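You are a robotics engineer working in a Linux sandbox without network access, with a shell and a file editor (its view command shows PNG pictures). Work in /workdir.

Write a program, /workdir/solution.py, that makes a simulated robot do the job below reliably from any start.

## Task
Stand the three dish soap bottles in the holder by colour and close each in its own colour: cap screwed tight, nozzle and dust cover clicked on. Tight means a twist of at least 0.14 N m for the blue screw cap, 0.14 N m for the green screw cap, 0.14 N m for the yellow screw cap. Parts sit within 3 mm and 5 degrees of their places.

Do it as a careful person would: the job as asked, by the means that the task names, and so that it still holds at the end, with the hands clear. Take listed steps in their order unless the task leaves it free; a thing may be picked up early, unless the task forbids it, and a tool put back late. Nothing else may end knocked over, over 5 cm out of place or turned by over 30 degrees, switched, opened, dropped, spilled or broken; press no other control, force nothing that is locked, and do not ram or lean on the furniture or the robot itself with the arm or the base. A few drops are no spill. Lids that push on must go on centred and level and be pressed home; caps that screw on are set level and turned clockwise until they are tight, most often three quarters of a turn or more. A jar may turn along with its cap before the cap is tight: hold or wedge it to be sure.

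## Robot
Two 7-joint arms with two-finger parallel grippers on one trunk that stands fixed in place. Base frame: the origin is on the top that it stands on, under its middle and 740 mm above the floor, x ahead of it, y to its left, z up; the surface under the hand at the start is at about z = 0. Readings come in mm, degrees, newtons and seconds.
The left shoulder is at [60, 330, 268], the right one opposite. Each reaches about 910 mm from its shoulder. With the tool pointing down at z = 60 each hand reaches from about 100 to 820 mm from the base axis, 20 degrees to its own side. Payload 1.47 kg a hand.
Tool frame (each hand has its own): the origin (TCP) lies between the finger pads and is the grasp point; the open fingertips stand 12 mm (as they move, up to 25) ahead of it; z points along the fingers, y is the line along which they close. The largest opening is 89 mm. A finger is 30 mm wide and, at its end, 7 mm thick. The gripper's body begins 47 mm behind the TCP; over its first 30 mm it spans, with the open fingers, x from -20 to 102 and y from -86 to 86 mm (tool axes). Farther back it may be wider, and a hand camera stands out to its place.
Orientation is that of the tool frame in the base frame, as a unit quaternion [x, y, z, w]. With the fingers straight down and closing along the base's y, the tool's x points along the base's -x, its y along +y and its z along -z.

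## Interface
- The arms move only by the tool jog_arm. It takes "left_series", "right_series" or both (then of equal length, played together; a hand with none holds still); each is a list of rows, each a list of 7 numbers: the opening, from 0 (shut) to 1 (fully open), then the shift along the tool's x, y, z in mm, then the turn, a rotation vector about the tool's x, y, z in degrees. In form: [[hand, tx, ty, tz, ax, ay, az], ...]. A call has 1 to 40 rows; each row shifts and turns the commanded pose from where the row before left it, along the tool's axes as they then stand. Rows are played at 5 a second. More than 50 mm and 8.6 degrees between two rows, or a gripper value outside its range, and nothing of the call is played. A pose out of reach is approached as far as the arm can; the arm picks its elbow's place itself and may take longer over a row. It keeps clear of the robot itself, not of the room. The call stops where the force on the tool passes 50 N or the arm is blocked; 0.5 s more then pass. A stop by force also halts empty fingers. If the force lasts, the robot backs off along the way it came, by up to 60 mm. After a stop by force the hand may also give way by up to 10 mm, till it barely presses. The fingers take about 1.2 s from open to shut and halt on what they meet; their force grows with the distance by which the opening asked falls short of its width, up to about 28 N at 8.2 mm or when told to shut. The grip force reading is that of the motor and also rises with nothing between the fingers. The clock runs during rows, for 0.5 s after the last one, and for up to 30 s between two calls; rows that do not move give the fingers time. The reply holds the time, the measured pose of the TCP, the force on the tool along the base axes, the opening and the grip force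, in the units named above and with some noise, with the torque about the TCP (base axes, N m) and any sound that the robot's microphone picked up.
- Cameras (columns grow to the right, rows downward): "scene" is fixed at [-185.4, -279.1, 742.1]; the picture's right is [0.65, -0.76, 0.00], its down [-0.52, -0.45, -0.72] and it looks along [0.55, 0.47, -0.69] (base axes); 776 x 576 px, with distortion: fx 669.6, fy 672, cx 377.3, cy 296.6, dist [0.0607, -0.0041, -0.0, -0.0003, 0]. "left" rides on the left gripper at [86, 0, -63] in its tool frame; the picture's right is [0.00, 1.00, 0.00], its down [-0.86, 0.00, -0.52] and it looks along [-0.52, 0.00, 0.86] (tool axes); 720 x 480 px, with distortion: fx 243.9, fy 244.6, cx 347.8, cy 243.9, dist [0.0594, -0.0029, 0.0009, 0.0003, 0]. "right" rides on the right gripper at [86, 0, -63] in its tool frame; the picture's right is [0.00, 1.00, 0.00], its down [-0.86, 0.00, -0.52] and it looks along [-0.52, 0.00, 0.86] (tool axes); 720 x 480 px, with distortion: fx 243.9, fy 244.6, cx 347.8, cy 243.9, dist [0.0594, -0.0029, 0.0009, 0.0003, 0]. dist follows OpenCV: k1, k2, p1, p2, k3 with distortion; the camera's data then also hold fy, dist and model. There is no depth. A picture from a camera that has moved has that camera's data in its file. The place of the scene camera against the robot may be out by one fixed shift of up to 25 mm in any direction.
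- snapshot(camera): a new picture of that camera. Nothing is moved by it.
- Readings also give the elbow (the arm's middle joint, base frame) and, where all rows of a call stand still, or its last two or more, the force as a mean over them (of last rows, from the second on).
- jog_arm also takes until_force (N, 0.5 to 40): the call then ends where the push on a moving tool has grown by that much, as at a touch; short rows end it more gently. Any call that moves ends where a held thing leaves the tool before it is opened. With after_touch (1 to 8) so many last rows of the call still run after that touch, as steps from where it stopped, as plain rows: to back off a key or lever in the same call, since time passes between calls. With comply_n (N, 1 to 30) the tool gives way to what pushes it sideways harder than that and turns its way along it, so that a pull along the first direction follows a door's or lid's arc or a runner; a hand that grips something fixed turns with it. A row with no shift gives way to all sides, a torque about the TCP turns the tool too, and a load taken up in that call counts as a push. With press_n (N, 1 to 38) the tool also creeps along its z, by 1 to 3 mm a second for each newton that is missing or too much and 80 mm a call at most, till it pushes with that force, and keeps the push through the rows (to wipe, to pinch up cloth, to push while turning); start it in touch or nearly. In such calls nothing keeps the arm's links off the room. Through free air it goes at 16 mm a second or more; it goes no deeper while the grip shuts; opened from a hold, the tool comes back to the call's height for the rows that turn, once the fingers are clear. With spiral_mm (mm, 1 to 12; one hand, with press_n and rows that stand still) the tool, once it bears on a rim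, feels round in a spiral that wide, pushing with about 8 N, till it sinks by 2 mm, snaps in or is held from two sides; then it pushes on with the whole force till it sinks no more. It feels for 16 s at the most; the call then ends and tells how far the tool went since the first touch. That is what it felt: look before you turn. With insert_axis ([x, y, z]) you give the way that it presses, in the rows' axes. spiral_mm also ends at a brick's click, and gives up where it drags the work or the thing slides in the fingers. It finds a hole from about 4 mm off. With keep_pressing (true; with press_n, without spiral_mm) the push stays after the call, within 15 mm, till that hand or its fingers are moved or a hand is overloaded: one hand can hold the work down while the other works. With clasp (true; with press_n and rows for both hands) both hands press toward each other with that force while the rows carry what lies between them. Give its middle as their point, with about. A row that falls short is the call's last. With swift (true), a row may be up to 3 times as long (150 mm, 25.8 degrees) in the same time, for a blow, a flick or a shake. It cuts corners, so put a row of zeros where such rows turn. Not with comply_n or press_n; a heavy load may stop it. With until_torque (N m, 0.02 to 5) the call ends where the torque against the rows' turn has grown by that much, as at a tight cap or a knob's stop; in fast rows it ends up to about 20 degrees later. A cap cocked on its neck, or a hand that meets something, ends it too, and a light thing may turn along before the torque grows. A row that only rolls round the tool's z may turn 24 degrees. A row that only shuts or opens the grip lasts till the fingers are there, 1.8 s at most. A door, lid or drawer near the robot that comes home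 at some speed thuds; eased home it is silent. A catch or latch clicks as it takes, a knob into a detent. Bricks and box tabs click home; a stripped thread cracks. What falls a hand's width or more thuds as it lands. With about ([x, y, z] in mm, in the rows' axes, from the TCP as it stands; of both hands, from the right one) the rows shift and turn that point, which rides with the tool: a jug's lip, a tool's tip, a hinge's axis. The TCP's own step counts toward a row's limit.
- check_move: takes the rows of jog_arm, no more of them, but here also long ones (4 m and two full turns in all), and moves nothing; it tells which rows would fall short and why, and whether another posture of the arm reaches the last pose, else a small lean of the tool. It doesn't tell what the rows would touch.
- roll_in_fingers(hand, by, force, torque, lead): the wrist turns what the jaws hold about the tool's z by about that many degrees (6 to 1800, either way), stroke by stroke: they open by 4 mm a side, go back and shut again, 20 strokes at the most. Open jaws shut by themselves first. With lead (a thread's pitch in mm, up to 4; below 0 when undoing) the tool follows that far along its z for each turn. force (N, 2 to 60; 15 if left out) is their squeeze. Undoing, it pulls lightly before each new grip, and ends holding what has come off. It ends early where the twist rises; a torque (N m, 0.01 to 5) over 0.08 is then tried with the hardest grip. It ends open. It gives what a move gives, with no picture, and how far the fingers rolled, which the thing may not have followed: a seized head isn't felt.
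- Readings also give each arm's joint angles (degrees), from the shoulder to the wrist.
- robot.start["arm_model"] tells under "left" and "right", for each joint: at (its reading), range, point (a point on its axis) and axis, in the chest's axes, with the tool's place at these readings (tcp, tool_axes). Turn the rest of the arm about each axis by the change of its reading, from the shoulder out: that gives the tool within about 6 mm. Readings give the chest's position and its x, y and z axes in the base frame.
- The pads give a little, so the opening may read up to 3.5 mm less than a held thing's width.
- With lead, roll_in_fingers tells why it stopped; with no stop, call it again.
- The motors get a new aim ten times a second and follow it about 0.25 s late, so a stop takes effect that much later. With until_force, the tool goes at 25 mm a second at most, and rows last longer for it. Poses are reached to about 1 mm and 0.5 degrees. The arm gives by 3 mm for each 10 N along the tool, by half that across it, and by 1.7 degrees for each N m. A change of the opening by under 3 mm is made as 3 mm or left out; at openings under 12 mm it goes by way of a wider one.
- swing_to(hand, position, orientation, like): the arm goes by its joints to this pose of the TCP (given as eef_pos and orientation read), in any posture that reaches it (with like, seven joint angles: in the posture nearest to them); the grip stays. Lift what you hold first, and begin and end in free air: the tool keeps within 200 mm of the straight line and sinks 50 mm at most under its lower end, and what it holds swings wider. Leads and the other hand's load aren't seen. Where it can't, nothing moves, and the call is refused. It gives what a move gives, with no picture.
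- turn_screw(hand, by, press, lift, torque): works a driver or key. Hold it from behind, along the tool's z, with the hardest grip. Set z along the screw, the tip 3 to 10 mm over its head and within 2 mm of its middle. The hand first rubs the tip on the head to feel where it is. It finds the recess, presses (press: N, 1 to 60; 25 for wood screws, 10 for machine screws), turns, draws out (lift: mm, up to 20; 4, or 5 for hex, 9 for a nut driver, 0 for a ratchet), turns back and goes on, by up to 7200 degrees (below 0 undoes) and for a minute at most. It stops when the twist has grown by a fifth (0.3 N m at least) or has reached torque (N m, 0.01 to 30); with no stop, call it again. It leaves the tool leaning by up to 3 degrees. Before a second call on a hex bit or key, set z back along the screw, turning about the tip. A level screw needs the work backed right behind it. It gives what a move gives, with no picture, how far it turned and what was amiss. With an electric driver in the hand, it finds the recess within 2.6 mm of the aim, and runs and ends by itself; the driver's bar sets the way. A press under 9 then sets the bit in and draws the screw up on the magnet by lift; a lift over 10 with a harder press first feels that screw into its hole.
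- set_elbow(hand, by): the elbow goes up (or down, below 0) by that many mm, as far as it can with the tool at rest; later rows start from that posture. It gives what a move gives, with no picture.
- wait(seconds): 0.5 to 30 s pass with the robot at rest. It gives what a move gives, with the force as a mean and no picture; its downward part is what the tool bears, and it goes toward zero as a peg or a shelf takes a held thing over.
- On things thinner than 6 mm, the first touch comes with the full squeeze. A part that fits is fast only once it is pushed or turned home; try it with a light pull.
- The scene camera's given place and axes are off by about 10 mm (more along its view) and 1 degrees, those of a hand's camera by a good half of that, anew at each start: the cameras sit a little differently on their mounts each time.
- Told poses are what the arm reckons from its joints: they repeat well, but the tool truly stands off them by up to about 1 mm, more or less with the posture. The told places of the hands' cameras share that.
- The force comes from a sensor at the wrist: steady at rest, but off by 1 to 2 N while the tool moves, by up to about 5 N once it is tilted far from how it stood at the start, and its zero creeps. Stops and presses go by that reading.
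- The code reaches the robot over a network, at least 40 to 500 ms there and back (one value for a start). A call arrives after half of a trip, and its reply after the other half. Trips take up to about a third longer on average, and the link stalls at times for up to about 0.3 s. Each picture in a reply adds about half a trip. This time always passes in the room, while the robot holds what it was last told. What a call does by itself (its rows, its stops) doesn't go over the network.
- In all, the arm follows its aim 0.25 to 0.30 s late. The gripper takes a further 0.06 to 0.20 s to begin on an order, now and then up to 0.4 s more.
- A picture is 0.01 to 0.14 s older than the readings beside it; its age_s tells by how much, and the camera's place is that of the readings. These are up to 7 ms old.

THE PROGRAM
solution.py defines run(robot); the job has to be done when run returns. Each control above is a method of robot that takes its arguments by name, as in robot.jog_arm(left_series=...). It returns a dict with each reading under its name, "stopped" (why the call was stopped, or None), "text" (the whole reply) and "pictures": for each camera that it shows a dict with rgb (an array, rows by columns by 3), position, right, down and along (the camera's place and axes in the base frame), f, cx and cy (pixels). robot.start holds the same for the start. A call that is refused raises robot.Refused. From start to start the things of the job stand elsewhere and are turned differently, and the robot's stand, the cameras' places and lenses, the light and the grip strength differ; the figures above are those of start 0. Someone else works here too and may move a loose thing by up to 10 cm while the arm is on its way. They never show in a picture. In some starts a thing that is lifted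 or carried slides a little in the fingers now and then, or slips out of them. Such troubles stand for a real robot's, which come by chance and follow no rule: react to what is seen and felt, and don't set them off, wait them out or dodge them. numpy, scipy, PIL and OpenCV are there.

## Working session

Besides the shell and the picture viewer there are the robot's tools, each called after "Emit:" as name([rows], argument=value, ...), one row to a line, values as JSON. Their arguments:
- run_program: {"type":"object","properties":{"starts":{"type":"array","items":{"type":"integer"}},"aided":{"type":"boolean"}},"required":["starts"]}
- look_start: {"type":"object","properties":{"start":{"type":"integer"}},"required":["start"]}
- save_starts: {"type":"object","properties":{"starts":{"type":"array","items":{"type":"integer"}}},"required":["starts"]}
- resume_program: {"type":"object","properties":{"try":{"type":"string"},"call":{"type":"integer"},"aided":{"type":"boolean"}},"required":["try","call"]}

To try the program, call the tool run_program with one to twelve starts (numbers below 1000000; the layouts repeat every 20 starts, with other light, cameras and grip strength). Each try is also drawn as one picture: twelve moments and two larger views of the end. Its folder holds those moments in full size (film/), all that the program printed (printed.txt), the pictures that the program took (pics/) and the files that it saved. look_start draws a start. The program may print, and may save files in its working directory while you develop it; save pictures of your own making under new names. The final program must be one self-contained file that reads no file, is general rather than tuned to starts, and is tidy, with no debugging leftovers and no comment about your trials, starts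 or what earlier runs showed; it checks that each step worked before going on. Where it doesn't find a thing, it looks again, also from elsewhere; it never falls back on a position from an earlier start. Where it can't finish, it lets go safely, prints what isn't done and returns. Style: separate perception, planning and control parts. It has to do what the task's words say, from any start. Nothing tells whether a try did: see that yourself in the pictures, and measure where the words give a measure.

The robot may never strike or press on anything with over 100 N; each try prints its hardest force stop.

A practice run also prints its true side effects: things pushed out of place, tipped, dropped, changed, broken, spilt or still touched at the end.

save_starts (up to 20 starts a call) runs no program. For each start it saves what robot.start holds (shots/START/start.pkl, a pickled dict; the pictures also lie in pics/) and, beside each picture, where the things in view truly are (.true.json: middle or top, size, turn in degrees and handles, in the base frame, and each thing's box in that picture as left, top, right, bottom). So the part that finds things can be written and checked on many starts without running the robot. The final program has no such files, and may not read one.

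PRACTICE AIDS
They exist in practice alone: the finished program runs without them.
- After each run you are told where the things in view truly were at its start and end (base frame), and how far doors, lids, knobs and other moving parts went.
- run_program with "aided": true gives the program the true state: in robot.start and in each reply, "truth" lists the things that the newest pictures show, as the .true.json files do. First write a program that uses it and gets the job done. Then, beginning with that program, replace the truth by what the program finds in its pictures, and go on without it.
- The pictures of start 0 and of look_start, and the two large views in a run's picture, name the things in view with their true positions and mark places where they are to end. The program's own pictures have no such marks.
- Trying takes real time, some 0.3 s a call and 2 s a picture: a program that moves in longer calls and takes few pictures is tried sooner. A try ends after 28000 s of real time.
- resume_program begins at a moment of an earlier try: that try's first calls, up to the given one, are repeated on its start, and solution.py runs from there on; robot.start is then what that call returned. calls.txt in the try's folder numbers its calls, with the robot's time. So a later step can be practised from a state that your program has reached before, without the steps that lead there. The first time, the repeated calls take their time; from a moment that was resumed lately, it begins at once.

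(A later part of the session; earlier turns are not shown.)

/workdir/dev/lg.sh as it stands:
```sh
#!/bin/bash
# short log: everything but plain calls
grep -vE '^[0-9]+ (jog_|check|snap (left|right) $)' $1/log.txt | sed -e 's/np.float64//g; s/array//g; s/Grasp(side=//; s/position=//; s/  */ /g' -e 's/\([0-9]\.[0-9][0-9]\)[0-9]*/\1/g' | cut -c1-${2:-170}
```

```bash
cd /workdir && cat src/c_planning.py src/d_arm.py dev/debug.py
```

```text
# ---------------------------------------------------------------------------------------------
# Planning
# ---------------------------------------------------------------------------------------------

Pose = namedtuple("Pose", "position yaw lean")
Grasp = namedtuple("Grasp", "side pose opening clearance cost")
CLUTTER_HEIGHTS = np.arange(10, 270, 25)
CLEAR_HEIGHT = 340


def hand_gaps(points, pose, opening):
    """How far each point is from the hand; below zero inside it."""
    local = ((points - pose.position) @ tool_axes(pose.yaw, pose.lean))[:, None]
    boxes = np.sort(np.array(hand_blocks(opening) + WRIST_BLOCKS, float), axis=2)
    outside = np.maximum(boxes[..., 0] - local, local - boxes[..., 1])
    return (np.linalg.norm(np.maximum(outside, 0), axis=2) + np.minimum(outside.max(2), 0)).min(1)


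def nearby(points, position, radius):
    return points[np.linalg.norm(points[:, :2] - position[:2], axis=1) < radius]


def bearing(shoulder, position):
    dx, dy = np.asarray(position[:2]) - shoulder
    return np.degrees(np.arctan2(dy, dx))


def wrist(pose):
    return pose.position - 250 * tool_axes(pose.yaw, pose.lean)[:, 2]


def at_height(pose, height):
    return pose._replace(position=np.r_[pose.position[:2], height])


def pinching(point, yaw, lean, width):
    """The pose that brings the pads to a point, raised if the fingertips would meet the table."""
    axes = tool_axes(yaw, lean)
    position = point - (tip_reach(width) - 12) * axes[:, 2]
    lowest = position[2] + tip_reach(width) * axes[2, 2] - 15 * abs(axes[2, 0])
    return Pose(position + [0, 0, max(0, 4 - lowest)], yaw, lean)


def ways_to_take(thing):
    """Ways to take a standing thing, as (pose, opening, cost)."""
    part = PARTS[thing.kind]
    point = thing.position + [0, 0, part.grip]
    if thing.kind == "bottle":
        sides = [(thing.yaw + yaw, BOTTLE_LENGTH if yaw % 180 else part.width, 26, yaw % 180 / 4)
                 for yaw in range(0, 360, 90)]
    else:
        sides = [(yaw, part.width, 18, 0) for yaw in range(0, 360, 10)]
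    return [(pinching(point, yaw, lean, width), min(width + play, 80), cost + 1.5 * abs(lean))
            for yaw, width, play, cost in sides for lean in (0, 20, -20, 35)]


def arm_strain(side, pose, shoulders):
    """A cost for poses near the limits of an arm or close to the other one."""
    distances = {name: np.linalg.norm(wrist(pose)[:2] - at) for name, at in shoulders.items()}
    own = distances.pop(side)
    roll = abs(wrap(pose.yaw - bearing(shoulders[side], wrist(pose)) - 180))
    return (((own - 380) / 100) ** 2 + max(0, 215 - own) + max(0, own - 660)
            + 2 * max(0, 185 - min(distances.values())) + (roll / 110) ** 2 + 10 * max(0, roll - 155))


def rank_grasps(ways, others, clutter, shoulders):
    """The grasps of both hands, with those first that leave most room and suit the arm."""
    centre = ways[0][0].position
    solid = nearby(np.concatenate([other.body() for other in others]), centre, 220)
    unknown = np.array([(x, y, z) for x, y in nearby(clutter, centre, 150) for z in CLUTTER_HEIGHTS])
    unknown = unknown.reshape(-1, 3)
    grasps = []
    for pose, opening, cost in ways:
        clearance = hand_gaps(solid, pose, opening).min(initial=100)
        overlap = np.clip(12 - hand_gaps(unknown, pose, opening), 0, 15) @ np.exp(-unknown[:, 2] / 150)
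        cost += max(0, 18 - clearance) ** 2 / 8 + 300 * (clearance < 2) + 1.5 * np.sqrt(overlap)
        grasps += [Grasp(side, pose, opening, clearance, cost + arm_strain(side, pose, shoulders))
                   for side in SIDES]
    return sorted(grasps, key=lambda grasp: grasp.cost)


def staging(pose, shoulders):
    """The pose high over this one, drawn away from the robot's shoulders and mast."""
    position = np.r_[pose.position[:2], CLEAR_HEIGHT]
    for obstacle, room in [(at, 235) for at in shoulders.values()] + [(np.zeros(2), 170)]:
        across = position[1] - obstacle[1]
        if abs(across) < room:
            position[0] = max(position[0], obstacle[0] + np.sqrt(room ** 2 - across ** 2))
    return pose._replace(position=position)


def free_spot(near, others, clutter, shoulders, side):
    """A place within easy reach, close to the given one, with room all round for the hand."""
    spots = block(np.arange(160, 460, 10), np.arange(-300, 301, 10), [0])
    room = cKDTree(clutter).query(spots[:, :2])[0] - 30
    for other in others:
        body = other.body()
        gaps = cKDTree(body[:, :2]).query(spots[:, :2])[0]
        room = np.minimum(room, gaps - 45 * (body[:, 2].max() > 60))
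    reach = {name: np.linalg.norm(spots[:, :2] - at, axis=1) for name, at in shoulders.items()}
    cost = (np.linalg.norm(spots[:, :2] - near[:2], axis=1) + 20 * np.maximum(0, 50 - room)
            + 10 * np.maximum(0, reach[side] - 560) + 10 * np.maximum(0, 240 - np.minimum(*reach.values())))
    return spots[np.argmin(cost)]


def search_pattern(spacing, layers):
    """Offsets on a triangular grid, from the middle outwards."""
    steps = range(-layers, layers + 1)
    grid = spacing * np.array([(i + j / 2, j * np.sqrt(0.75)) for i in steps for j in steps])
    distances = np.linalg.norm(grid, axis=1).round(3)
    order = np.lexsort((np.arctan2(grid[:, 1], grid[:, 0]), distances))
    return grid[order][distances[order] <= spacing * layers + 0.01]


# ---------------------------------------------------------------------------------------------
# Control
# ---------------------------------------------------------------------------------------------

class Setback(Exception):
    """A step didn't work."""


class Arm:
    """One arm. Rows are steps from the commanded pose, so that pose (the aim) is tracked here."""

    def __init__(self, robot, side):
        self.robot, self.side, self.sign = robot, side, SIDES[side]
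        self.readings = robot.start
        self.shoulder = np.array(robot.start["arm_model"][side]["point"][0][:2])
        self.camera = Camera(robot.start["pictures"][side], self.position, self.axes)
        self.held = None
        self.adopt_readings()

    def reading(self, name):
        return self.readings[f"{self.side}_{name}"]

    @property
    def position(self):
        return np.array(self.reading("eef_pos"), float)

    @property
    def axes(self):
        return Rotation.from_quat(self.reading("orientation")).as_matrix()

    @property
    def opening(self):
        return self.reading("gripper_width")

    def adopt_readings(self):
        """Takes the measured pose for the aim, where the robot itself has changed the aim."""
        axes = self.axes
        self.aim = Pose(self.position, np.degrees(np.arctan2(-axes[0, 1], axes[1, 1])),
                        np.degrees(np.arctan2(axes[2, 0], -axes[2, 2])))
        self.grip = min(1.0, self.opening / FULL_OPENING) if not self.held else 0.0

    def roll_at(self, pose):
        """The angle of the last joint at that pose."""
        return wrap(self.sign * (pose.yaw - bearing(self.shoulder, wrist(pose))) - 180)

    def rows_along(self, poses, step):
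        """Rows along straight lines, turning the way that keeps the last joint in its range."""
        rows, start = [], self.aim
        axes = tool_axes(start.yaw, start.lean)
        for goal in poses:
            shift, angle = goal.position - start.position, wrap(goal.yaw - start.yaw)
            if abs(angle) > 5:
                angle += 360 * round((self.sign * (self.roll_at(goal) - self.roll_at(start)) - angle
                                      + bearing(self.shoulder, wrist(goal))
                                      - bearing(self.shoulder, wrist(start))) / 360)
            tilt = goal.lean - start.lean
            count = int(max(np.linalg.norm(shift) / step, np.hypot(angle, tilt) / 8.3)) + 1
            for share in np.arange(1, count + 1) / count:
                following = tool_axes(start.yaw + share * angle, start.lean + share * tilt)
                twist = Rotation.from_matrix(axes.T @ following).as_rotvec(degrees=True)
                rows.append([self.grip, *(axes.T @ shift / count), *twist])
                axes = following
            start = goal
        return np.array(rows).tolist()

    def rest_rows(self, count):
        return [[self.grip, 0, 0, 0, 0, 0, 0]] * count

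    def jog(self, rows, **options):
        """Plays the rows and tells whether they were stopped."""
        for first in range(0, len(rows), 40):
            self.readings = self.robot.jog_arm(**{f"{self.side}_series": rows[first:first + 40]},
                                               **options)
            if self.readings["stopped"]:
                return True
        return False

    def can_reach(self, poses):
        reply = self.robot.check_move(**{f"{self.side}_series": self.rows_along(poses, 150)[:40]})
        return "every row is in reach" in reply["text"]

    def follow(self, *poses):
        """Goes through poses in free air."""
        self.arrive(poses[-1], self.jog(self.rows_along(poses, 45) + self.rest_rows(1)))

    def arrive(self, pose, stopped):
        self.aim = pose
        if stopped or np.linalg.norm(self.position - pose.position) > 6:
            self.adopt_readings()
            self.check_hold()
            raise Setback(f"the {self.side} arm didn't get through")
        self.check_hold()

    def move(self, position):
        self.follow(self.aim._replace(position=np.array(position, float)))

    def rise(self, height):
        if height > self.aim.position[2]:
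            self.follow(at_height(self.aim, height))

    def swing(self, pose):
        """Goes by the joints to a pose in the clear, with the elbow up; this also renews the aim."""
        posture = [-self.sign * bearing(self.shoulder, wrist(pose)), -15, 0, 115, 0, 80,
                   self.roll_at(pose)]
        orientation = Rotation.from_matrix(tool_axes(pose.yaw, pose.lean)).as_quat()
        try:
            self.readings = self.robot.swing_to(hand=self.side, position=pose.position.tolist(),
                                                orientation=orientation.tolist(),
                                                like=np.array(posture).tolist())
        except self.robot.Refused as refusal:
            raise Setback(f"the {self.side} arm can't swing there") from refusal
        self.arrive(pose, self.readings["stopped"])

    def lower(self, height, force, step=5.0):
        """Goes straight down to a height, or until it bears on something, and tells if it does."""
        goal = at_height(self.aim, height)
        touched = self.jog(self.rows_along([goal], step) + self.rest_rows(1), until_force=force)
        self.aim = at_height(goal, self.position[2]) if touched else goal
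        self.check_hold()
        return touched

    def set_opening(self, opening):
        self.grip = float(np.clip(opening / FULL_OPENING, 0, 1))
        self.jog(self.rest_rows(2))

    def release(self, opening):
        self.held = None
        self.set_opening(opening)

    def check_hold(self):
        if self.held and self.opening < 8:
            self.held = None
            raise Setback("it slipped out of the fingers")

    def look(self):
        picture = self.robot.snapshot(camera=self.side)["pictures"][self.side]
        return View(picture, self.camera, self.opening)


# ------------------------------- development harness -------------------------------
import pickle, time, traceback, builtins
_run = run
_LOG = open("log.txt", "w")
def log(*a):
    builtins.print(*a, file=_LOG); _LOG.flush()
np.set_printoptions(precision=1, suppress=True, linewidth=220)
class _Spy:
    def __init__(s, robot):
        s._r = robot; s.start = robot.start; s.Refused = robot.Refused; s.n = 0; s.last = robot.start; s.truth = {}; s.where = {}
        pickle.dump(dict(robot.start), open("start.pkl", "wb"))
    def __getattr__(s, name):
        def f(**k):
            r = getattr(s._r, name)(**k); s.n += 1
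            if r.get("truth"): s.truth = {t["name"]: t for t in r["truth"]}
            if name == "snapshot":
                c = k["camera"]; pic = dict(r["pictures"][c]); pic.pop("rgb")
                pickle.dump({"pic": pic, "state": {a: b for a, b in s.last.items() if a not in ("pictures", "truth")}, "truth": r.get("truth")}, open(f"snap_{s.n:03d}_{c}.pkl", "wb"))
                log(s.n, "snap", c, [(t["name"], t["centre"], t["tilt"]) for t in r.get("truth") or [] if t["name"] in s.where and t["name"] != "leaflet" and (np.abs(np.subtract(t["centre"], s.where[t["name"]])).max() > 1.5)] or "")
                s.where.update({t["name"]: t["centre"] for t in r.get("truth") or []}); return r
            h = k.get("hand") or ("left" if "left_series" in k else "right")
            extra = [l.split("; the commanded pose")[0][:300] for l in r["text"].split("\n") if not l.startswith(("left_", "right_", "chest", "t:", "left joints", "right joints"))]
            if name == "check_move":
                log(s.n, "check", h[0], extra); return r
            s.last = r
            R = Rotation.from_quat(r[h + "_orientation"]).as_matrix()
            log(s.n, name[:4], h[0], r["t"], {a: b for a, b in k.items() if "series" not in a and a not in ("hand", "like", "orientation")} or "", r[h + "_eef_pos"], "yaw%.1f" % np.degrees(np.arctan2(-R[0, 1], R[1, 1])), "F", r[h + "_force"], "Tz", r[h + "_torque"][2], "w", r[h + "_gripper_width"], r[h + "_finger_force"], "q", [round(a) for a in r[h + "_joint angles"]], extra or "")
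            return r
        return f
SPY = None
def run(robot):
    global SPY
    SPY = _Spy(robot); t0 = time.time()
    try: _run(SPY)
    except Exception:
        log(traceback.format_exc()); raise
    finally: log("real time", round(time.time() - t0), "cpu", round(time.process_time()))
```

```bash
cd /workdir && cat src/b_perception.py
```

```text
# ---------------------------------------------------------------------------------------------
# Perception
# ---------------------------------------------------------------------------------------------

HUES = {"wood": (8, 35), "yellow": (33, 70), "green": (90, 165), "blue": (185, 250)}
TINTS = {"wood": (1, 0, -1), "yellow": (0.4, 0.6, -1), "green": (-0.6, 1, -0.4), "blue": (-1, 0, 1)}
BOTTLE_SHOULDER = 92


class Camera:
    """A hand camera: its told place on the tool, and the error of that place once measured."""

    def __init__(self, picture, hand_position, hand_axes):
        position, axes = told_pose(picture)
        self.offset = hand_axes.T @ (position - hand_position)
        self.axes = hand_axes.T @ axes
        self.correct(np.zeros(6))

    def correct(self, error):
        self.error = np.array(error, float)
        self.twist = Rotation.from_rotvec(error[3:], degrees=True).as_matrix()


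def told_pose(picture):
    u, _, vt = np.linalg.svd(np.stack([picture[k] for k in ("right", "down", "along")], 1))
    return np.array(picture["position"], float), u @ vt


def sample(image, pixels, mode=cv2.INTER_LINEAR):
    pixels = np.asarray(pixels, np.float32)
    if not pixels.size:
        return np.zeros(pixels.shape[:-1], image.dtype)
    return cv2.remap(image, pixels[..., 0], pixels[..., 1], mode)


class View:
    """One picture of a hand camera, with the geometry to measure in it."""

    def __init__(self, picture, camera, opening):
        self.rgb, self.camera, self.opening = picture["rgb"], camera, opening
        self.told_position, self.told_axes = told_pose(picture)
        self.tool_axes = self.told_axes @ camera.axes.T
        self.tool_position = self.told_position - self.tool_axes @ camera.offset
        self.focal = np.array([picture["f"], picture.get("fy", picture["f"])])
        self.centre = np.array([picture["cx"], picture["cy"]])
        self.lens = np.array(picture.get("dist", np.zeros(5)), float)
        self.size = np.array(self.rgb.shape[1::-1])
        self.tint, self.purity, self.mask = map(cache, (self.tint, self.purity, self.mask))

    @property
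    def position(self):
        return self.told_position + self.told_axes @ self.camera.error[:3]

    @property
    def axes(self):
        return self.told_axes @ self.camera.twist

    def pinhole(self, points):
        local = (np.asarray(points, float) - self.position) @ self.axes
        return local[..., :2] / np.maximum(local[..., 2:], 1.0)

    def distort(self, flat):
        x, y = flat[..., 0], flat[..., 1]
        k1, k2, p1, p2, k3 = self.lens
        r2 = np.minimum(x * x + y * y, 9.0)
        gain = 1 + r2 * (k1 + r2 * (k2 + r2 * k3))
        return np.stack([x * gain + 2 * p1 * x * y + p2 * (r2 + 2 * x * x),
                         y * gain + 2 * p2 * x * y + p1 * (r2 + 2 * y * y)], -1)

    def project(self, points):
        return self.distort(self.pinhole(points)) * self.focal + self.centre

    def on_level(self, pixels, height):
        """Where the rays through these pixels meet a level plane."""
        wanted = (np.asarray(pixels, float) - self.centre) / self.focal
        flat = wanted.copy()
        for _ in range(12):
            flat += 0.8 * (wanted - self.distort(flat))
        rays = np.concatenate([flat, np.ones_like(flat[..., :1])], -1) @ self.axes.T
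        return self.position + rays * (height - self.position[2]) / np.minimum(rays[..., 2:], -1e-3)

    def shows(self, points, border=4):
        """Which points lie in the picture and not behind the hand."""
        pixels = self.project(points)
        clear = ((pixels > border) & (pixels < self.size - 1 - border)).all(-1)
        eye = (self.position - self.tool_position) @ self.tool_axes
        rays = (points - self.position) @ self.tool_axes + 1e-9
        for ranges in hand_blocks(self.opening):
            low, high = (np.array(ranges, float).T - eye)[:, None] / rays.reshape(-1, 3)
            enter, leave = np.minimum(low, high).max(1), np.maximum(low, high).min(1)
            clear &= ((enter > leave) | (enter > 1) | (leave < 0)).reshape(clear.shape)
        return clear

    @cached_property
    def balanced(self):
        """The picture with its commonest grey, that of the table, scaled to one."""
        image = cv2.GaussianBlur(self.rgb.astype(np.float32), (0, 0), 0.7)
        spots = image[:self.size[1] * 2 // 3:4, ::4].reshape(-1, 3)
        high, low = spots.max(1), spots.min(1)
        grey = spots[(high - low < 0.3 * high) & (high > 30)]
        return image / np.median(grey if len(grey) else spots + 1, 0)

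    @cached_property
    def hsv(self):
        return cv2.split(cv2.cvtColor(self.balanced, cv2.COLOR_RGB2HSV))

    def tint(self, colour):
        return self.balanced @ np.array(TINTS[colour], np.float32)

    def purity(self, colour):
        """The saturation where the hue is about that colour's, and zero elsewhere."""
        hue, saturation, value = self.hsv
        low, high = HUES[colour]
        return saturation * value / (value + 0.1) * ((hue > low) & (hue < high))

    def mask(self, colour):
        return (self.purity(colour) > 0.27).astype(np.uint8)


def outline(view, thing):
    """Points on a thing's silhouette (in its own frame), their pixels and outward normals."""
    pieces = thing.pieces()
    flats = [(view.pinhole(piece) * view.focal).astype(np.float32) for piece in pieces]
    hulls = [cv2.convexHull(flat, returnPoints=False)[:, 0] for flat in flats]
    points, tangents = [], []
    for k, (corners, flat, hull) in enumerate(zip(SHAPES[thing.kind], flats, hulls)):
        following = np.roll(hull, -1)
        run = np.r_[0, np.cumsum(np.linalg.norm(flat[following] - flat[hull], axis=1))]
        count = int(np.clip(run[-1] / 2, 24, 300))
        at = (np.arange(count) + 0.5) * run[-1] / count
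        edge = np.clip(np.searchsorted(run, at) - 1, 0, len(hull) - 1)
        share = ((at - run[edge]) / np.maximum(run[edge + 1] - run[edge], 1e-9))[:, None]
        a, b = hull[edge], following[edge]
        spots = flat[a] + (flat[b] - flat[a]) * share
        outside = np.ones(count, bool)
        for m in set(range(len(pieces))) - {k}:
            polygon = flats[m][hulls[m]]
            normals = right_normals(np.roll(polygon, -1, 0) - polygon)
            beyond = (spots @ normals.T - (polygon * normals).sum(1)).max(1)
            outside &= beyond > (-0.01 if k < m else 0.3)
        points.append((corners[a] + (corners[b] - corners[a]) * share)[outside])
        tangents.append((corners[b] - corners[a])[outside])
    points, tangents = np.concatenate(points), np.concatenate(tangents)
    vivid = points[:, 2] < BOTTLE_SHOULDER
    points, tangents = points[vivid], tangents[vivid]
    pixels = view.project(thing.place(points))
    return points, pixels, right_normals(view.project(thing.place(points + tangents / 1e3)) - pixels)


def right_normals(steps):
    lengths = np.maximum(np.linalg.norm(steps, axis=1, keepdims=True), 1e-12)
    return steps[:, ::-1] * [1, -1] / lengths


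def colour_edges(view, colour, pixels, normals, reach):
    """How far along each normal the colour ends, and whether it does so within reach."""
    steps = np.arange(-reach - 3.5, reach + 3.6, 0.5)
    lines = pixels[:, None] + normals[:, None] * steps[:, None]
    tint, purity = sample(view.tint(colour), lines), sample(view.purity(colour), lines)
    drop = tint[:, :-4] + tint[:, 1:-3] - tint[:, 3:-1] - tint[:, 4:]
    before, here, after = drop[:, 3:-5], drop[:, 4:-4], drop[:, 5:-3]
    inner, outer = np.maximum(purity[:, :-12], purity[:, 2:-10]), purity[:, 12:]
    valid = (inner > 0.17) & (outer < 0.62 * inner) & (here >= np.maximum(before, after))
    steps = steps[6:-6]
    best = np.arange(len(pixels)), np.argmax(here * valid * (1 - np.abs(steps) / (2 * reach + 4)), 1)
    before, here, after = before[best], here[best], after[best]
    shift = steps[best[1]] + 0.25 * (before - after) / np.minimum(before - 2 * here + after, -1e-6)
    return shift, valid[best] & (here > 0.05)


def fit_outline(views, thing, guess, spread, apply, reaches):
    """Adjusts the values that apply() sets until the thing's outline lies on its colour edges."""
    values = guess = np.array(guess, float)
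    for reach in reaches:
        apply(values)
        targets = []
        for view in views:
            points, pixels, normals = outline(view, thing)
            shift, found = colour_edges(view, thing.colour, pixels, normals, reach)
            found &= view.shows(thing.place(points))
            targets.append((view, points[found], normals[found],
                            ((pixels * normals).sum(1) + shift)[found]))

        def misfit(trial):
            apply(trial)
            gaps = [(view.project(thing.place(points)) * normals).sum(1) - edge
                    for view, points, normals, edge in targets]
            return np.concatenate(gaps + [(trial - guess) / spread])

        values = least_squares(misfit, values, loss="cauchy", f_scale=max(0.4, reach / 4),
                               x_scale="jac", max_nfev=8).x
    apply(values)


def agreement(view, thing):
    """The share of the thing's outline that is in sight, and of that the share on a colour edge."""
    points, pixels, normals = outline(view, thing)
    in_sight = view.shows(thing.place(points))
    shift, found = colour_edges(view, thing.colour, pixels, normals, 3)
    matches = found & in_sight & (np.abs(shift) < (2.5 if thing.kind == "bottle" else 1.3))
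    return in_sight.sum() / max(len(points), 1), matches.sum() / max(in_sight.sum(), 1)


def find_holder(view):
    """A rough pose of the holder, from matching its top face in a picture seen from above."""
    cell = 2.5
    xs, ys = np.arange(100, 700, cell), np.arange(-400, 400, cell)
    wood = view.tint("wood") * view.mask("wood")
    u, v = np.meshgrid(*[np.arange(-60, 61) * cell] * 2, indexing="ij")
    best = (0.0, None)
    for height in (20, 40, 60):
        top = sample(wood, view.project(block(xs, ys, [height]).reshape(len(xs), len(ys), 3)))
        for yaw in range(-90, 90, 3):
            cos, sin = np.cos(np.radians(yaw)), np.sin(np.radians(yaw))
            across, along = np.abs(u * cos + v * sin), np.abs(v * cos - u * sin)
            face = (across < 30) & (along < 125)
            pockets = (across < 20) & (along < 120) & (np.abs(wrap(along, 84.0)) < 30)
            pattern = (face - 0.75 * pockets).astype(np.float32)
            scores = cv2.matchTemplate(top, pattern, cv2.TM_CCOEFF_NORMED)
            scores *= cv2.boxFilter(top, -1, (21, 21))[60:-60, 60:-60] > 0.05
            _, score, _, (j, i) = cv2.minMaxLoc(scores)
            if score > best[0]:
                best = (score, Thing("holder", "wood", (xs[i + 60], ys[j + 60], 0),
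                                     turn("z", yaw)))
    return best[1] if best[0] > 0.5 else None


def calibrate(camera, views, holder):
    """Finds the camera's true place on the tool together with the holder's pose."""
    def apply(values):
        holder.position[:2], holder.axes = values[:2], turn("z", values[2])
        camera.correct(values[3:])

    guess = np.r_[holder.position[:2], holder.yaw, camera.error]
    fit_outline(views, holder, guess, [30, 30, 10, 8, 8, 15, 1, 1, 1], apply, (18, 12, 8, 4, 2, 2))
    return np.median([agreement(view, holder)[1] for view in views])


def refine(views, thing, reaches=(6, 3, 2), spread=10.0):
    """Slides a thing level (and turns it, unless it is round) onto its colour edges."""
    start, axes = thing.position.copy(), thing.axes

    def apply(values):
        thing.position = start + [values[0], values[1], 0]
        thing.axes = turn("z", 0 if thing.is_round else values[2]) @ axes

    fit_outline(views, thing, np.zeros(3), [spread, spread, 30], apply, reaches)
    return thing


def contrast(view, thing):
    """How much more of the thing's colour lies just inside its silhouette than just outside."""
    corners = view.project(np.concatenate(thing.pieces())).astype(np.float32)
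    hull = cv2.convexHull(corners)[:, 0]
    if (hull.min(0) < 0).any() or (hull.max(0) > view.size).any():
        return 0.0
    run = np.r_[0, np.cumsum(np.linalg.norm(np.roll(hull, -1, 0) - hull, axis=1))]
    at = np.linspace(0, run[-1], 40, endpoint=False)
    rim = np.stack([np.interp(at, run, np.r_[column, column[0]]) for column in hull.T], 1)
    middle = rim.mean(0)
    inside, outside = sample(view.mask(thing.colour), middle + (rim - middle) * [[[0.7]], [[1.3]]],
                             cv2.INTER_NEAREST).mean(1)
    return inside - outside


def candidates(view, kind, colour):
    """Things of that kind on the table that would be as large as a patch of that colour."""
    middle = np.concatenate(SHAPES[kind])[:, 2].max() * 0.45
    for contour in cv2.findContours(view.mask(colour), cv2.RETR_EXTERNAL, cv2.CHAIN_APPROX_NONE)[0]:
        moments = cv2.moments(cv2.convexHull(contour))
        if moments["m00"] < 20:
            continue
        x, y, _ = view.on_level(np.array([moments["m10"], moments["m01"]]) / moments["m00"], middle)
        thing = Thing(kind, colour, (x, y, 0))
        corners = view.project(np.concatenate(thing.pieces())).astype(np.float32)
        ratio = moments["m00"] / max(cv2.contourArea(cv2.convexHull(corners)), 1)
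        if 0.5 < ratio < 1.7 and np.hypot(x, y) < 800:
            yield thing


def evidence(views, thing):
    """Adds up, over the views, how well the thing's outline is seen."""
    scores = [agreement(view, thing) for view in views]
    return sum(max(0.0, 2 * share - 1) for in_sight, share in scores if in_sight > 0.6)


def find_thing(views, kind, colour):
    """The best match for a thing on the table, as (evidence, thing)."""
    ranked = []
    for view in views:
        for guess in candidates(view, kind, colour):
            if all(np.linalg.norm(guess.position - other.position) > 2 for _, other in ranked):
                for yaw in (0,) if guess.is_round else range(0, 180, 30):
                    thing = Thing(kind, colour, guess.position, turn("z", yaw))
                    ranked.append((sum(max(0, contrast(v, thing)) ** 2 for v in views), thing))
    ranked.sort(key=lambda entry: -entry[0])
    tried = []
    for _, thing in ranked:
        if len(tried) < 3 and all(np.linalg.norm(thing.position - t.position) > 15 for t in tried):
            tried.append(refine(views, thing, (10, 6, 3, 2) if kind == "bottle" else (3, 2)))
    return max(((evidence(views, thing), thing) for thing in tried), key=lambda entry: entry[0],
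               default=(0.0, None))


def read_labels(views, holder):
    """The place of each colour's pocket along the holder, from the labels on its sides."""
    places = POCKET_PITCH * np.array([-1, 0, 1])
    amounts = {}
    for colour, place in product(COLOURS, places):
        amounts[colour, place] = 0.0
        for view, side in product(views, (-30, 30)):
            label = holder.place(block([side], place + np.arange(-24, 25, 2), np.arange(10, 36, 2)))
            if side * (view.position - label[0]) @ holder.axes[:, 0] > 0:
                amounts[colour, place] += sample(view.mask(colour), view.project(label[None])).mean()
    return dict(max((list(zip(COLOURS, order)) for order in permutations(places)),
                    key=lambda pairs: sum(np.sqrt(amounts[pair]) for pair in pairs)))


def not_table(view):
    """Which pixels differ from the bare table, in tone or by an edge."""
    red, green, blue = cv2.split(cv2.GaussianBlur(np.log(view.balanced + 0.02), (0, 0), 1.0))
    tone = np.dstack([(red + green + blue) / 0.8, (red - blue) / 0.06,
                      (green - (red + blue) / 2) / 0.06])
    u, v = np.meshgrid(np.linspace(-1, 1, view.size[0]), np.linspace(-1, 1, view.size[1]))
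    terms = np.dstack([np.ones_like(u), u, v, u * u, u * v, v * v])
    spots = block(np.arange(100, 450, 5), np.arange(-350, 350, 5), [0])
    columns, rows = view.project(spots[view.shows(spots)]).astype(int).T
    known, tones = terms[rows, columns], tone[rows, columns]
    smooth = np.r_[[np.median(tones, 0)], np.zeros((5, 3))]
    for _ in range(4):
        near = np.abs(tones - known @ smooth).max(1) < 1
        smooth = np.linalg.solve(known[near].T @ known[near] + np.diag([1.0] + [20] * 5),
                                 known[near].T @ tones[near])
    edges = cv2.morphologyEx(tone[..., 0], cv2.MORPH_GRADIENT, np.ones((5, 5))) > 0.33
    differs = (edges | (np.abs(tone - terms @ smooth).max(2) > 1)).astype(np.uint8)
    return cv2.morphologyEx(differs, cv2.MORPH_CLOSE, np.ones((9, 9)))


def find_clutter(views, things):
    """Spots of the table that are covered by something other than the given things."""
    spots = block(np.arange(-60, 700, 8), np.arange(-520, 520, 8), [12])
    covered, seen = np.zeros((2, len(spots)))
    for view in views:
        hidden = np.zeros(view.size[::-1], np.uint8)
        for thing in things:
            hull = cv2.convexHull(view.project(thing.body()).astype(np.int32))
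            cv2.fillConvexPoly(hidden, hull, 1)
        pixels = view.project(spots[None])
        hidden = sample(cv2.dilate(hidden, np.ones((13, 13))), pixels, cv2.INTER_NEAREST)[0]
        in_sight = view.shows(spots) & (hidden == 0)
        seen += in_sight
        covered += in_sight & (sample(not_table(view), pixels, cv2.INTER_NEAREST)[0] > 0)
    spots = spots[covered > 0.75 * seen, :2]
    for thing in things:
        body = thing.body()
        shadow = 16 + 0.1 * body[:, 2].max()
        spots = spots[cKDTree(body[:, :2]).query(spots)[0] > shadow]
    return spots[cKDTree(spots).query_ball_point(spots, 17, return_length=True) > 3]


def measure_held(view, held):
    """Fits a held thing's pose in the tool frame: it may have slid or tipped between the pads."""
    thing = held.carried(view.tool_position, view.tool_axes)
    pads = np.array([0, 0, tip_reach(view.opening) - 12])

    def in_hand(values):
        tip = turn("y", values[2])
        return held.carried(pads - tip @ pads + [values[0], values[3], values[1]], tip)

    found = np.zeros(4)

    def apply(values):
        found[:] = values
        moved = in_hand(values).carried(view.tool_position, view.tool_axes)
        thing.position, thing.axes = moved.position, moved.axes

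    fit_outline([view], thing, np.zeros(4), [5, 5, 10, 0.5], apply, (10, 6, 3, 2))
    return found, agreement(view, thing)
```

```bash
cd /workdir && dev/lg.sh runs/016_start9 200 | tail -30; echo; tail -22 runs/016_start9/log.txt | cut -c1-260; ls runs/016_start9
```

```text
recognise 11.0 ('cap', 'green', ([ 346.9, -126.4, 0. ]), 0)
recognise 10.1 ('cover', 'yellow', ([215.3, 124.9, 0. ]), 0)
recognise 9.9 ('cap', 'yellow', ([285.8, 273.6, 0. ]), 0)
recognise 9.7 ('nozzle', 'yellow', ([274.7, -4.7, 0. ]), 0)
recognise 8.9 ('nozzle', 'green', ([292.9, 134.2, 0. ]), 0)
recognise 8.5 ('bottle', 'blue', ([ 395. , -202.2, 0. ]), 47)
recognise 8.3 ('nozzle', 'blue', ([ 261.5, -140. , 0. ]), 0)
recognise 6.7 ('bottle', 'green', ([440.4, 265.4, 0. ]), -1)
recognise 6.3 ('bottle', 'yellow', ([367.3, 335. , 0. ]), 98)
recognise 5.8 ('cap', 'blue', ([168.4, 293.2, 0. ]), 0)
way cover blue [0.1 0.1]
way cover green [0.2 0.3]
way cap green [0.1 1.4]
way cover yellow [1. 1.]
way cap yellow [2.2 2.2]
way nozzle yellow [0. 0.]
way nozzle green [0.6 0.6]
way nozzle blue [1.1 1.1]
way cap blue [36.6 36.6]
===== bottle blue
grasp 'right', pose=Pose(([ 395. , -202.2, 108. ]), yaw=(227.40), lean=0), opening=62, clearance=(67.63), cost=(16.60))
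39 swin r 89.4 {'position': [394.96, -202.19, 340.0]} [395.1, -202.5, 339.6] yaw-132.5 F [0.4, 0.2, 0.6] Tz 0.0 w 88.8 0.1 q [20, -23, 0, 121, 0, 82, -27] 
confirm bottle blue sight 1.00 share 1.00 [ 395. -202.2 0. ] [ 395.2 -201.1 0. ] yaw 47.4 47.2
confirm bottle blue sight 1.00 share 1.00 [ 395. -202.2 0. ] [ 395.2 -200.4 0. ] yaw 47.4 44.7
held [ 0.3 0. 107.5] 36.20 36.0
in hand (([ 3.8, 3.5, -0.9, 0.1]), ((1.0), (1.0)))
SETBACK bottle blue it slipped out of the fingers
50 swin r 104.5 {'position': [230.0, -110.0, 340.0]} [229.7, -110.2, 340.0] yaw-180.0 F [0.4, 0.0, -0.1] Tz 0.0 w 0.0 18.6 q [50, -39, 2, 132, 1, 87, 51] 
51 snap right [('blue dish soap bottle', [395.0, -203.0, 69.0], 0)]
real time 147 cpu 23

===== bottle blue
grasp Grasp(side='right', pose=Pose(position=array([ 395. , -202.2,  108. ]), yaw=np.float64(227.40999144250537), lean=0), opening=62, clearance=np.float64(67.63650416170071), cost=np.float64(16.600479065928045))
38 jog_ r 85.4  [385.1, -10.4, 340.3] yaw90.2 F [0.8, 0.2, -0.3] Tz 0.0 w 88.8 0.1 q [50, -5, -5, 104, 0, 80, 134] 
39 swin r 89.4 {'position': [394.9660944035158, -202.19792807679087, 340.0]} [395.1, -202.5, 339.6] yaw-132.5 F [0.4, 0.2, 0.6] Tz 0.0 w 88.8 0.1 q [20, -23, 0, 121, 0, 82, -27] 
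40 check r ['every row is in reach']
41 jog_ r 91.2  [394.8, -202.6, 188.0] yaw-132.6 F [0.8, 0.1, 0.3] Tz 0.0 w 62.0 0.1 q [20, -19, 0, 143, 0, 56, -27] 
42 snap right 
confirm bottle blue sight 1.00 share 1.00 [ 395.  -202.2    0. ] [ 395.2 -201.1    0. ] yaw 47.4 47.2
43 jog_ r 92.5  [394.7, -202.6, 175.9] yaw-132.5 F [0.4, -0.1, 0.2] Tz 0.01 w 62.0 0.1 q [20, -18, 0, 144, 0, 54, -27] 
44 jog_ r 96.2 {'until_force': 5} [394.6, -202.5, 107.4] yaw-132.6 F [0.4, 0.0, 0.1] Tz 0.0 w 62.0 0.0 q [20, -10, 1, 150, 0, 40, -27] 
45 snap right 
confirm bottle blue sight 1.00 share 1.00 [ 395.  -202.2    0. ] [ 395.2 -200.4    0. ] yaw 47.4 44.7
46 jog_ r 98.1  [394.7, -202.5, 107.5] yaw-132.6 F [0.5, -0.2, 0.5] Tz -0.01 w 36.0 23.2 q [20, -10, 1, 150, 0, 40, -27] 
held [  0.3   0.  107.5] 36.20498593744773 36.0
47 snap right 
in hand (array([ 3.8,  3.5, -0.9,  0.1]), (np.float64(1.0), np.float64(1.0)))
48 jog_ r 100.7  [388.8, -171.1, 270.2] yaw-128.6 F [0.4, -0.1, 0.0] Tz 0.0 w 0.0 19.1 q [22, -22, 3, 131, 1, 70, -27] ['heard: thud', 'stopped in row 7 (right hand): the held thing left the tool']
SETBACK bottle blue it slipped out of the fingers
49 jog_ r 102.1  [388.7, -171.0, 340.1] yaw-128.7 F [0.3, 0.1, -0.3] Tz 0.0 w 0.0 18.5 q [22, -22, 3, 120, 1, 82, -27] 
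50 swin r 104.5 {'position': [230.0, -110.0, 340.0]} [229.7, -110.2, 340.0] yaw-180.0 F [0.4, 0.0, -0.1] Tz 0.0 w 0.0 18.6 q [50, -39, 2, 132, 1, 87, 51] 
51 snap right [('blue dish soap bottle', [395.0, -203.0, 69.0], 0)]
real time 147 cpu 23
calls.txt
film
film.png
log.txt
pics
printed.txt
snap_005_left.pkl
snap_007_left.pkl
snap_009_left.pkl
snap_011_left.pkl
snap_013_left.pkl
snap_015_left.pkl
snap_017_left.pkl
snap_019_left.pkl
snap_023_right.pkl
snap_025_right.pkl
snap_027_right.pkl
snap_029_right.pkl
snap_031_right.pkl
snap_033_right.pkl
snap_035_right.pkl
snap_037_right.pkl
snap_042_right.pkl
snap_045_right.pkl
snap_047_right.pkl
snap_051_right.pkl
solution.py
start.pkl
```

```bash
cd /workdir && dev/lg.sh runs/016_start18 200 | tail -22; echo; tail -16 runs/016_start18/log.txt | cut -c1-260
```

```text
57 swin r 117.6 {'position': [340.0, -600.0, 380.0]} [340.5, -599.7, 379.8] yaw-180.0 F [0.2, 0.1, 0.1] Tz 0.01 w 0.0 22.4 q [-42, -16, -1, 109, 0, 88, -44] 
58 swin l 119.7 {'position': [376.96, 220.07, 340.0]} [377.1, 219.6, 340.1] yaw79.7 F [-0.2, 0.7, 0.0] Tz 0.01 w 88.7 0.0 q [20, -28, -1, 125, 0, 83, -81] 
61 snap left [('blue dish soap bottle', [339.0, 84.0, 77.0], 0)]
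confirm bottle green sight 1.00 share 1.00 [377. 220.1 0. ] [379.8 220.1 0. ] yaw 79.8 74.8
confirm bottle green sight 1.00 share 1.00 [377. 220.1 0. ] [378.3 219.3 0. ] yaw 79.8 80.1
held [ -0.3 0. 107.5] 36.34 36.0
in hand (([ 0.2, 7.7, -1.9, 0.4]), ((1.0), (1.0)))
68 snap left [('green dish soap bottle', [340.0, 1.0, 136.0], 0)]
in hand (([ 0.3, 4.2, -0.9, 0.4]), ((1.0), (1.0)))
tap bottle [0. 0.] foot 8.0 off [ 0.5 -0.5]
top bottle green 0.1
===== bottle yellow
grasp 'left', pose=Pose(([313.2, 289.2, 108. ]), yaw=(89.73), lean=0), opening=62, clearance=(64.28), cost=(2.06))
77 swin l 148.1 {'position': [313.19, 289.19, 340.0]} [313.7, 288.7, 339.9] yaw89.7 F [-0.5, 0.1, -0.3] Tz -0.01 w 0.0 23.3 q [10, -44, -1, 135, 0, 89, -80] 
80 snap left [('green dish soap bottle', [341.0, 0.0, 77.0], 0)]
confirm bottle yellow sight 1.00 share 1.00 [313.2 289.2 0. ] [313.7 289.1 0. ] yaw 89.7 93.6
confirm bottle yellow sight 1.00 share 1.00 [313.2 289.2 0. ] [314.9 288.5 0. ] yaw 89.7 91.0
held [ -0.4 0. 107.7] 36.15 36.0
in hand (([ 1.1, 4.8, -1.5, 0.2]), ((1.0), (1.0)))
SETBACK bottle yellow it slipped out of the fingers
88 swin l 164.3 {'position': [230.0, 110.0, 340.0]} [230.3, 109.6, 340.2] yaw-180.0 F [-0.3, 0.3, -0.2] Tz 0.0 w 0.0 22.9 q [53, -39, 0, 132, 0, 87, 53] 
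real time 239 cpu 25

80 snap left [('green dish soap bottle', [341.0, 0.0, 77.0], 0)]
confirm bottle yellow sight 1.00 share 1.00 [313.2 289.2   0. ] [313.7 289.1   0. ] yaw 89.7 93.6
81 jog_ l 151.8  [313.2, 288.9, 176.2] yaw89.7 F [-0.8, 0.4, -0.3] Tz 0.0 w 62.3 0.0 q [11, -42, -2, 161, -1, 61, -80] 
82 jog_ l 155.4 {'until_force': 5} [313.7, 289.3, 107.5] yaw89.7 F [-0.6, 0.3, -0.2] Tz 0.0 w 62.3 0.0 q [11, -33, -2, 168, -2, 45, -80] 
83 snap left 
confirm bottle yellow sight 1.00 share 1.00 [313.2 289.2   0. ] [314.9 288.5   0. ] yaw 89.7 91.0
84 jog_ l 157.6  [313.7, 289.3, 107.7] yaw89.7 F [-0.7, 0.3, 0.4] Tz 0.0 w 36.0 28.3 q [11, -33, -2, 168, -2, 45, -80] 
held [ -0.4   0.  107.7] 36.159703293131685 36.0
85 snap left 
in hand (array([ 1.1,  4.8, -1.5,  0.2]), (np.float64(1.0), np.float64(1.0)))
86 jog_ l 159.3  [313.8, 278.5, 276.4] yaw89.7 F [0.1, 0.4, -0.7] Tz -0.01 w 0.0 12.1 q [11, -45, 0, 146, 0, 79, -79] ['stopped in row 6 (left hand): the held thing left the tool']
SETBACK bottle yellow it slipped out of the fingers
87 jog_ l 160.8  [313.2, 278.7, 339.9] yaw89.7 F [-0.5, 0.2, -0.5] Tz 0.0 w 0.0 22.7 q [12, -43, 0, 135, 0, 88, -79] 
88 swin l 164.3 {'position': [230.0, 110.0, 340.0]} [230.3, 109.6, 340.2] yaw-180.0 F [-0.3, 0.3, -0.2] Tz 0.0 w 0.0 22.9 q [53, -39, 0, 132, 0, 87, 53] 
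89 snap left 
real time 239 cpu 25
```

```bash
cd /workdir && cat runs/016_start19/printed.txt; tail -60 runs/016_start19/log.txt | cut -c1-330
```

```text
green screw cap: it isn't where it was
yellow dust cover: the right arm didn't get through
yellow dust cover: the right arm didn't get through
yellow dust cover: the right arm didn't get through
Traceback (most recent call last):
  File "solution.py", line 1062, in work
    self.recover()
    ~~~~~~~~~~~~^^
  File "solution.py", line 1054, in recover
    self.put_down(arm)
    ~~~~~~~~~~~~~^^^^^
  File "solution.py", line 958, in put_down
    self.carry(arm, at_height(pose, pose.position[2] + 20))
    ~~~~~~~~~~^^^^^^^^^^^^^^^^^^^^^^^^^^^^^^^^^^^^^^^^^^^^^
  File "solution.py", line 948, in carry
    arm.follow(*poses, at_height(goal, height), goal)
    ~~~~~~~~~~^^^^^^^^^^^^^^^^^^^^^^^^^^^^^^^^^^^^^^^
  File "solution.py", line 713, in follow
    self.arrive(poses[-1], self.jog(self.rows_along(poses, 45) + self.rest_rows(1)))
    ~~~~~~~~~~~^^^^^^^^^^^^^^^^^^^^^^^^^^^^^^^^^^^^^^^^^^^^^^^^^^^^^^^^^^^^^^^^^^^^^
  File "solution.py", line 720, in arrive
    raise Setback(f"the {self.side} arm didn't get through")
<run_path>.Setback: the right arm didn't get through

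During handling of the above exception, another exception occurred:

Traceback (most recent call last):
  File "solution.py", line 1112, in run
    try: _run(SPY)
         ~~~~^^^^^
  File "solution.py", line 1076, in run
    Job(robot).work()
    ~~~~~~~~~~~~~~~^^
  File "solution.py", line 1070, in work
    self.look_out(min(SIDES, key=lambda s: s in self.parked), LOOKOUTS[1]); return  # dev
    ~~~~~~~~~~~~~^^^^^^^^^^^^^^^^^^^^^^^^^^^^^^^^^^^^^^^^^^^^^^^^^^^^^^^^^
  File "solution.py", line 832, in look_out
    self.travel(arm, Pose(np.array([x, y * arm.sign, CLEAR_HEIGHT], float), yaw * arm.sign, 0))
    ~~~~~~~~~~~^^^^^^^^^^^^^^^^^^^^^^^^^^^^^^^^^^^^^^^^^^^^^^^^^^^^^^^^^^^^^^^^^^^^^^^^^^^^^^^^
  File "solution.py", line 813, in travel
    arm.follow(*self.way_up(arm, CLEAR_HEIGHT))
    ~~~~~~~~~~^^^^^^^^^^^^^^^^^^^^^^^^^^^^^^^^^
  File "solution.py", line 713, in follow
    self.arrive(poses[-1], self.jog(self.rows_along(poses, 45) + self.rest_rows(1)))
    ~~~~~~~~~~~^^^^^^^^^^^^^^^^^^^^^^^^^^^^^^^^^^^^^^^^^^^^^^^^^^^^^^^^^^^^^^^^^^^^^
  File "solution.py", line 720, in arrive
    raise Setback(f"the {self.side} arm didn't get through")
<run_path>.Setback: the right arm didn't get through
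276 snap right 
confirm cover yellow sight 1.00 share 0.81 [169.6 302.4   0. ] [169.3 302.8   0. ] yaw -0.0 -0.0
277 jog_ r 680.8  [172.7, 299.7, 32.9] yaw140.2 F [-0.4, 0.5, 0.2] Tz 0.03 w 25.6 28.2 q [63, 43, 15, 94, 13, 37, 103] 
held [ 6.9  0.  32.5] 26.01038748303987 25.6
278 snap right 
in hand (array([ 3.1, -2.1, -2.2,  1.8]), (np.float64(0.7410714285714286), np.float64(1.0)))
279 jog_ r 685.4  [256.1, 273.6, 231.5] yaw-162.1 F [-0.8, -0.1, 0.8] Tz 0.01 w 25.6 28.0 q [62, 61, 20, 23, -1, 109, 55] ['right hand out of reach, approached as far as the arm can: row 16 (row 16: the arm is stretched; short by 2.0 mm and 8.0 degrees)']
280 jog_ r 687.4  [255.9, 272.4, 52.2] yaw-162.0 F [-0.5, -0.1, 1.1] Tz 0.01 w 25.6 28.4 q [55, 58, 21, 61, -3, 76, 52] 
SETBACK cover yellow the right arm didn't get through
281 jog_ r 689.4  [281.4, 271.2, 208.4] yaw-162.0 F [-0.8, 0.4, 1.1] Tz 0.04 w 25.6 28.2 q [60, 63, 20, 23, -3, 107, 53] ['right hand out of reach, approached as far as the arm can: row 5 (row 5: the arm is stretched; short by 25.0 mm and 0.0 degrees)']
SETBACK cover yellow the right arm didn't get through
282 jog_ r 691.1  [282.0, 270.2, 212.5] yaw-162.1 F [-0.6, -0.2, 0.7] Tz 0.0 w 25.6 28.2 q [59, 62, 20, 26, -2, 106, 52] ['right hand out of reach, approached as far as the arm can: row 2 (row 2: the arm is stretched; short by 20.0 mm and 0.0 degrees)']
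SETBACK cover yellow the right arm didn't get through
283 jog_ r 692.4  [282.0, 267.7, 222.1] yaw-162.2 F [-0.7, 0.0, 0.9] Tz 0.01 w 25.6 27.8 q [59, 61, 20, 26, -1, 107, 53] ['right hand out of reach, approached as far as the arm can: row 2 (row 2: the arm is stretched; short by 33.0 mm and 0.0 degrees)']
Traceback (most recent call last):
  File "solution.py", line 1062, in work
    self.recover()
    ~~~~~~~~~~~~^^
  File "solution.py", line 1054, in recover
    self.put_down(arm)
    ~~~~~~~~~~~~~^^^^^
  File "solution.py", line 958, in put_down
    self.carry(arm, at_height(pose, pose.position[2] + 20))
    ~~~~~~~~~~^^^^^^^^^^^^^^^^^^^^^^^^^^^^^^^^^^^^^^^^^^^^^
  File "solution.py", line 948, in carry
    arm.follow(*poses, at_height(goal, height), goal)
    ~~~~~~~~~~^^^^^^^^^^^^^^^^^^^^^^^^^^^^^^^^^^^^^^^
  File "solution.py", line 713, in follow
    self.arrive(poses[-1], self.jog(self.rows_along(poses, 45) + self.rest_rows(1)))
    ~~~~~~~~~~~^^^^^^^^^^^^^^^^^^^^^^^^^^^^^^^^^^^^^^^^^^^^^^^^^^^^^^^^^^^^^^^^^^^^^
  File "solution.py", line 720, in arrive
    raise Setback(f"the {self.side} arm didn't get through")
<run_path>.Setback: the right arm didn't get through

During handling of the above exception, another exception occurred:

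Traceback (most recent call last):
  File "solution.py", line 1112, in run
    try: _run(SPY)
         ~~~~^^^^^
  File "solution.py", line 1076, in run
    Job(robot).work()
    ~~~~~~~~~~~~~~~^^
  File "solution.py", line 1070, in work
    self.look_out(min(SIDES, key=lambda s: s in self.parked), LOOKOUTS[1]); return  # dev
    ~~~~~~~~~~~~~^^^^^^^^^^^^^^^^^^^^^^^^^^^^^^^^^^^^^^^^^^^^^^^^^^^^^^^^^
  File "solution.py", line 832, in look_out
    self.travel(arm, Pose(np.array([x, y * arm.sign, CLEAR_HEIGHT], float), yaw * arm.sign, 0))
    ~~~~~~~~~~~^^^^^^^^^^^^^^^^^^^^^^^^^^^^^^^^^^^^^^^^^^^^^^^^^^^^^^^^^^^^^^^^^^^^^^^^^^^^^^^^
  File "solution.py", line 813, in travel
    arm.follow(*self.way_up(arm, CLEAR_HEIGHT))
    ~~~~~~~~~~^^^^^^^^^^^^^^^^^^^^^^^^^^^^^^^^^
  File "solution.py", line 713, in follow
    self.arrive(poses[-1], self.jog(self.rows_along(poses, 45) + self.rest_rows(1)))
    ~~~~~~~~~~~^^^^^^^^^^^^^^^^^^^^^^^^^^^^^^^^^^^^^^^^^^^^^^^^^^^^^^^^^^^^^^^^^^^^^
  File "solution.py", line 720, in arrive
    raise Setback(f"the {self.side} arm didn't get through")
<run_path>.Setback: the right arm didn't get through

real time 909 cpu 37
```

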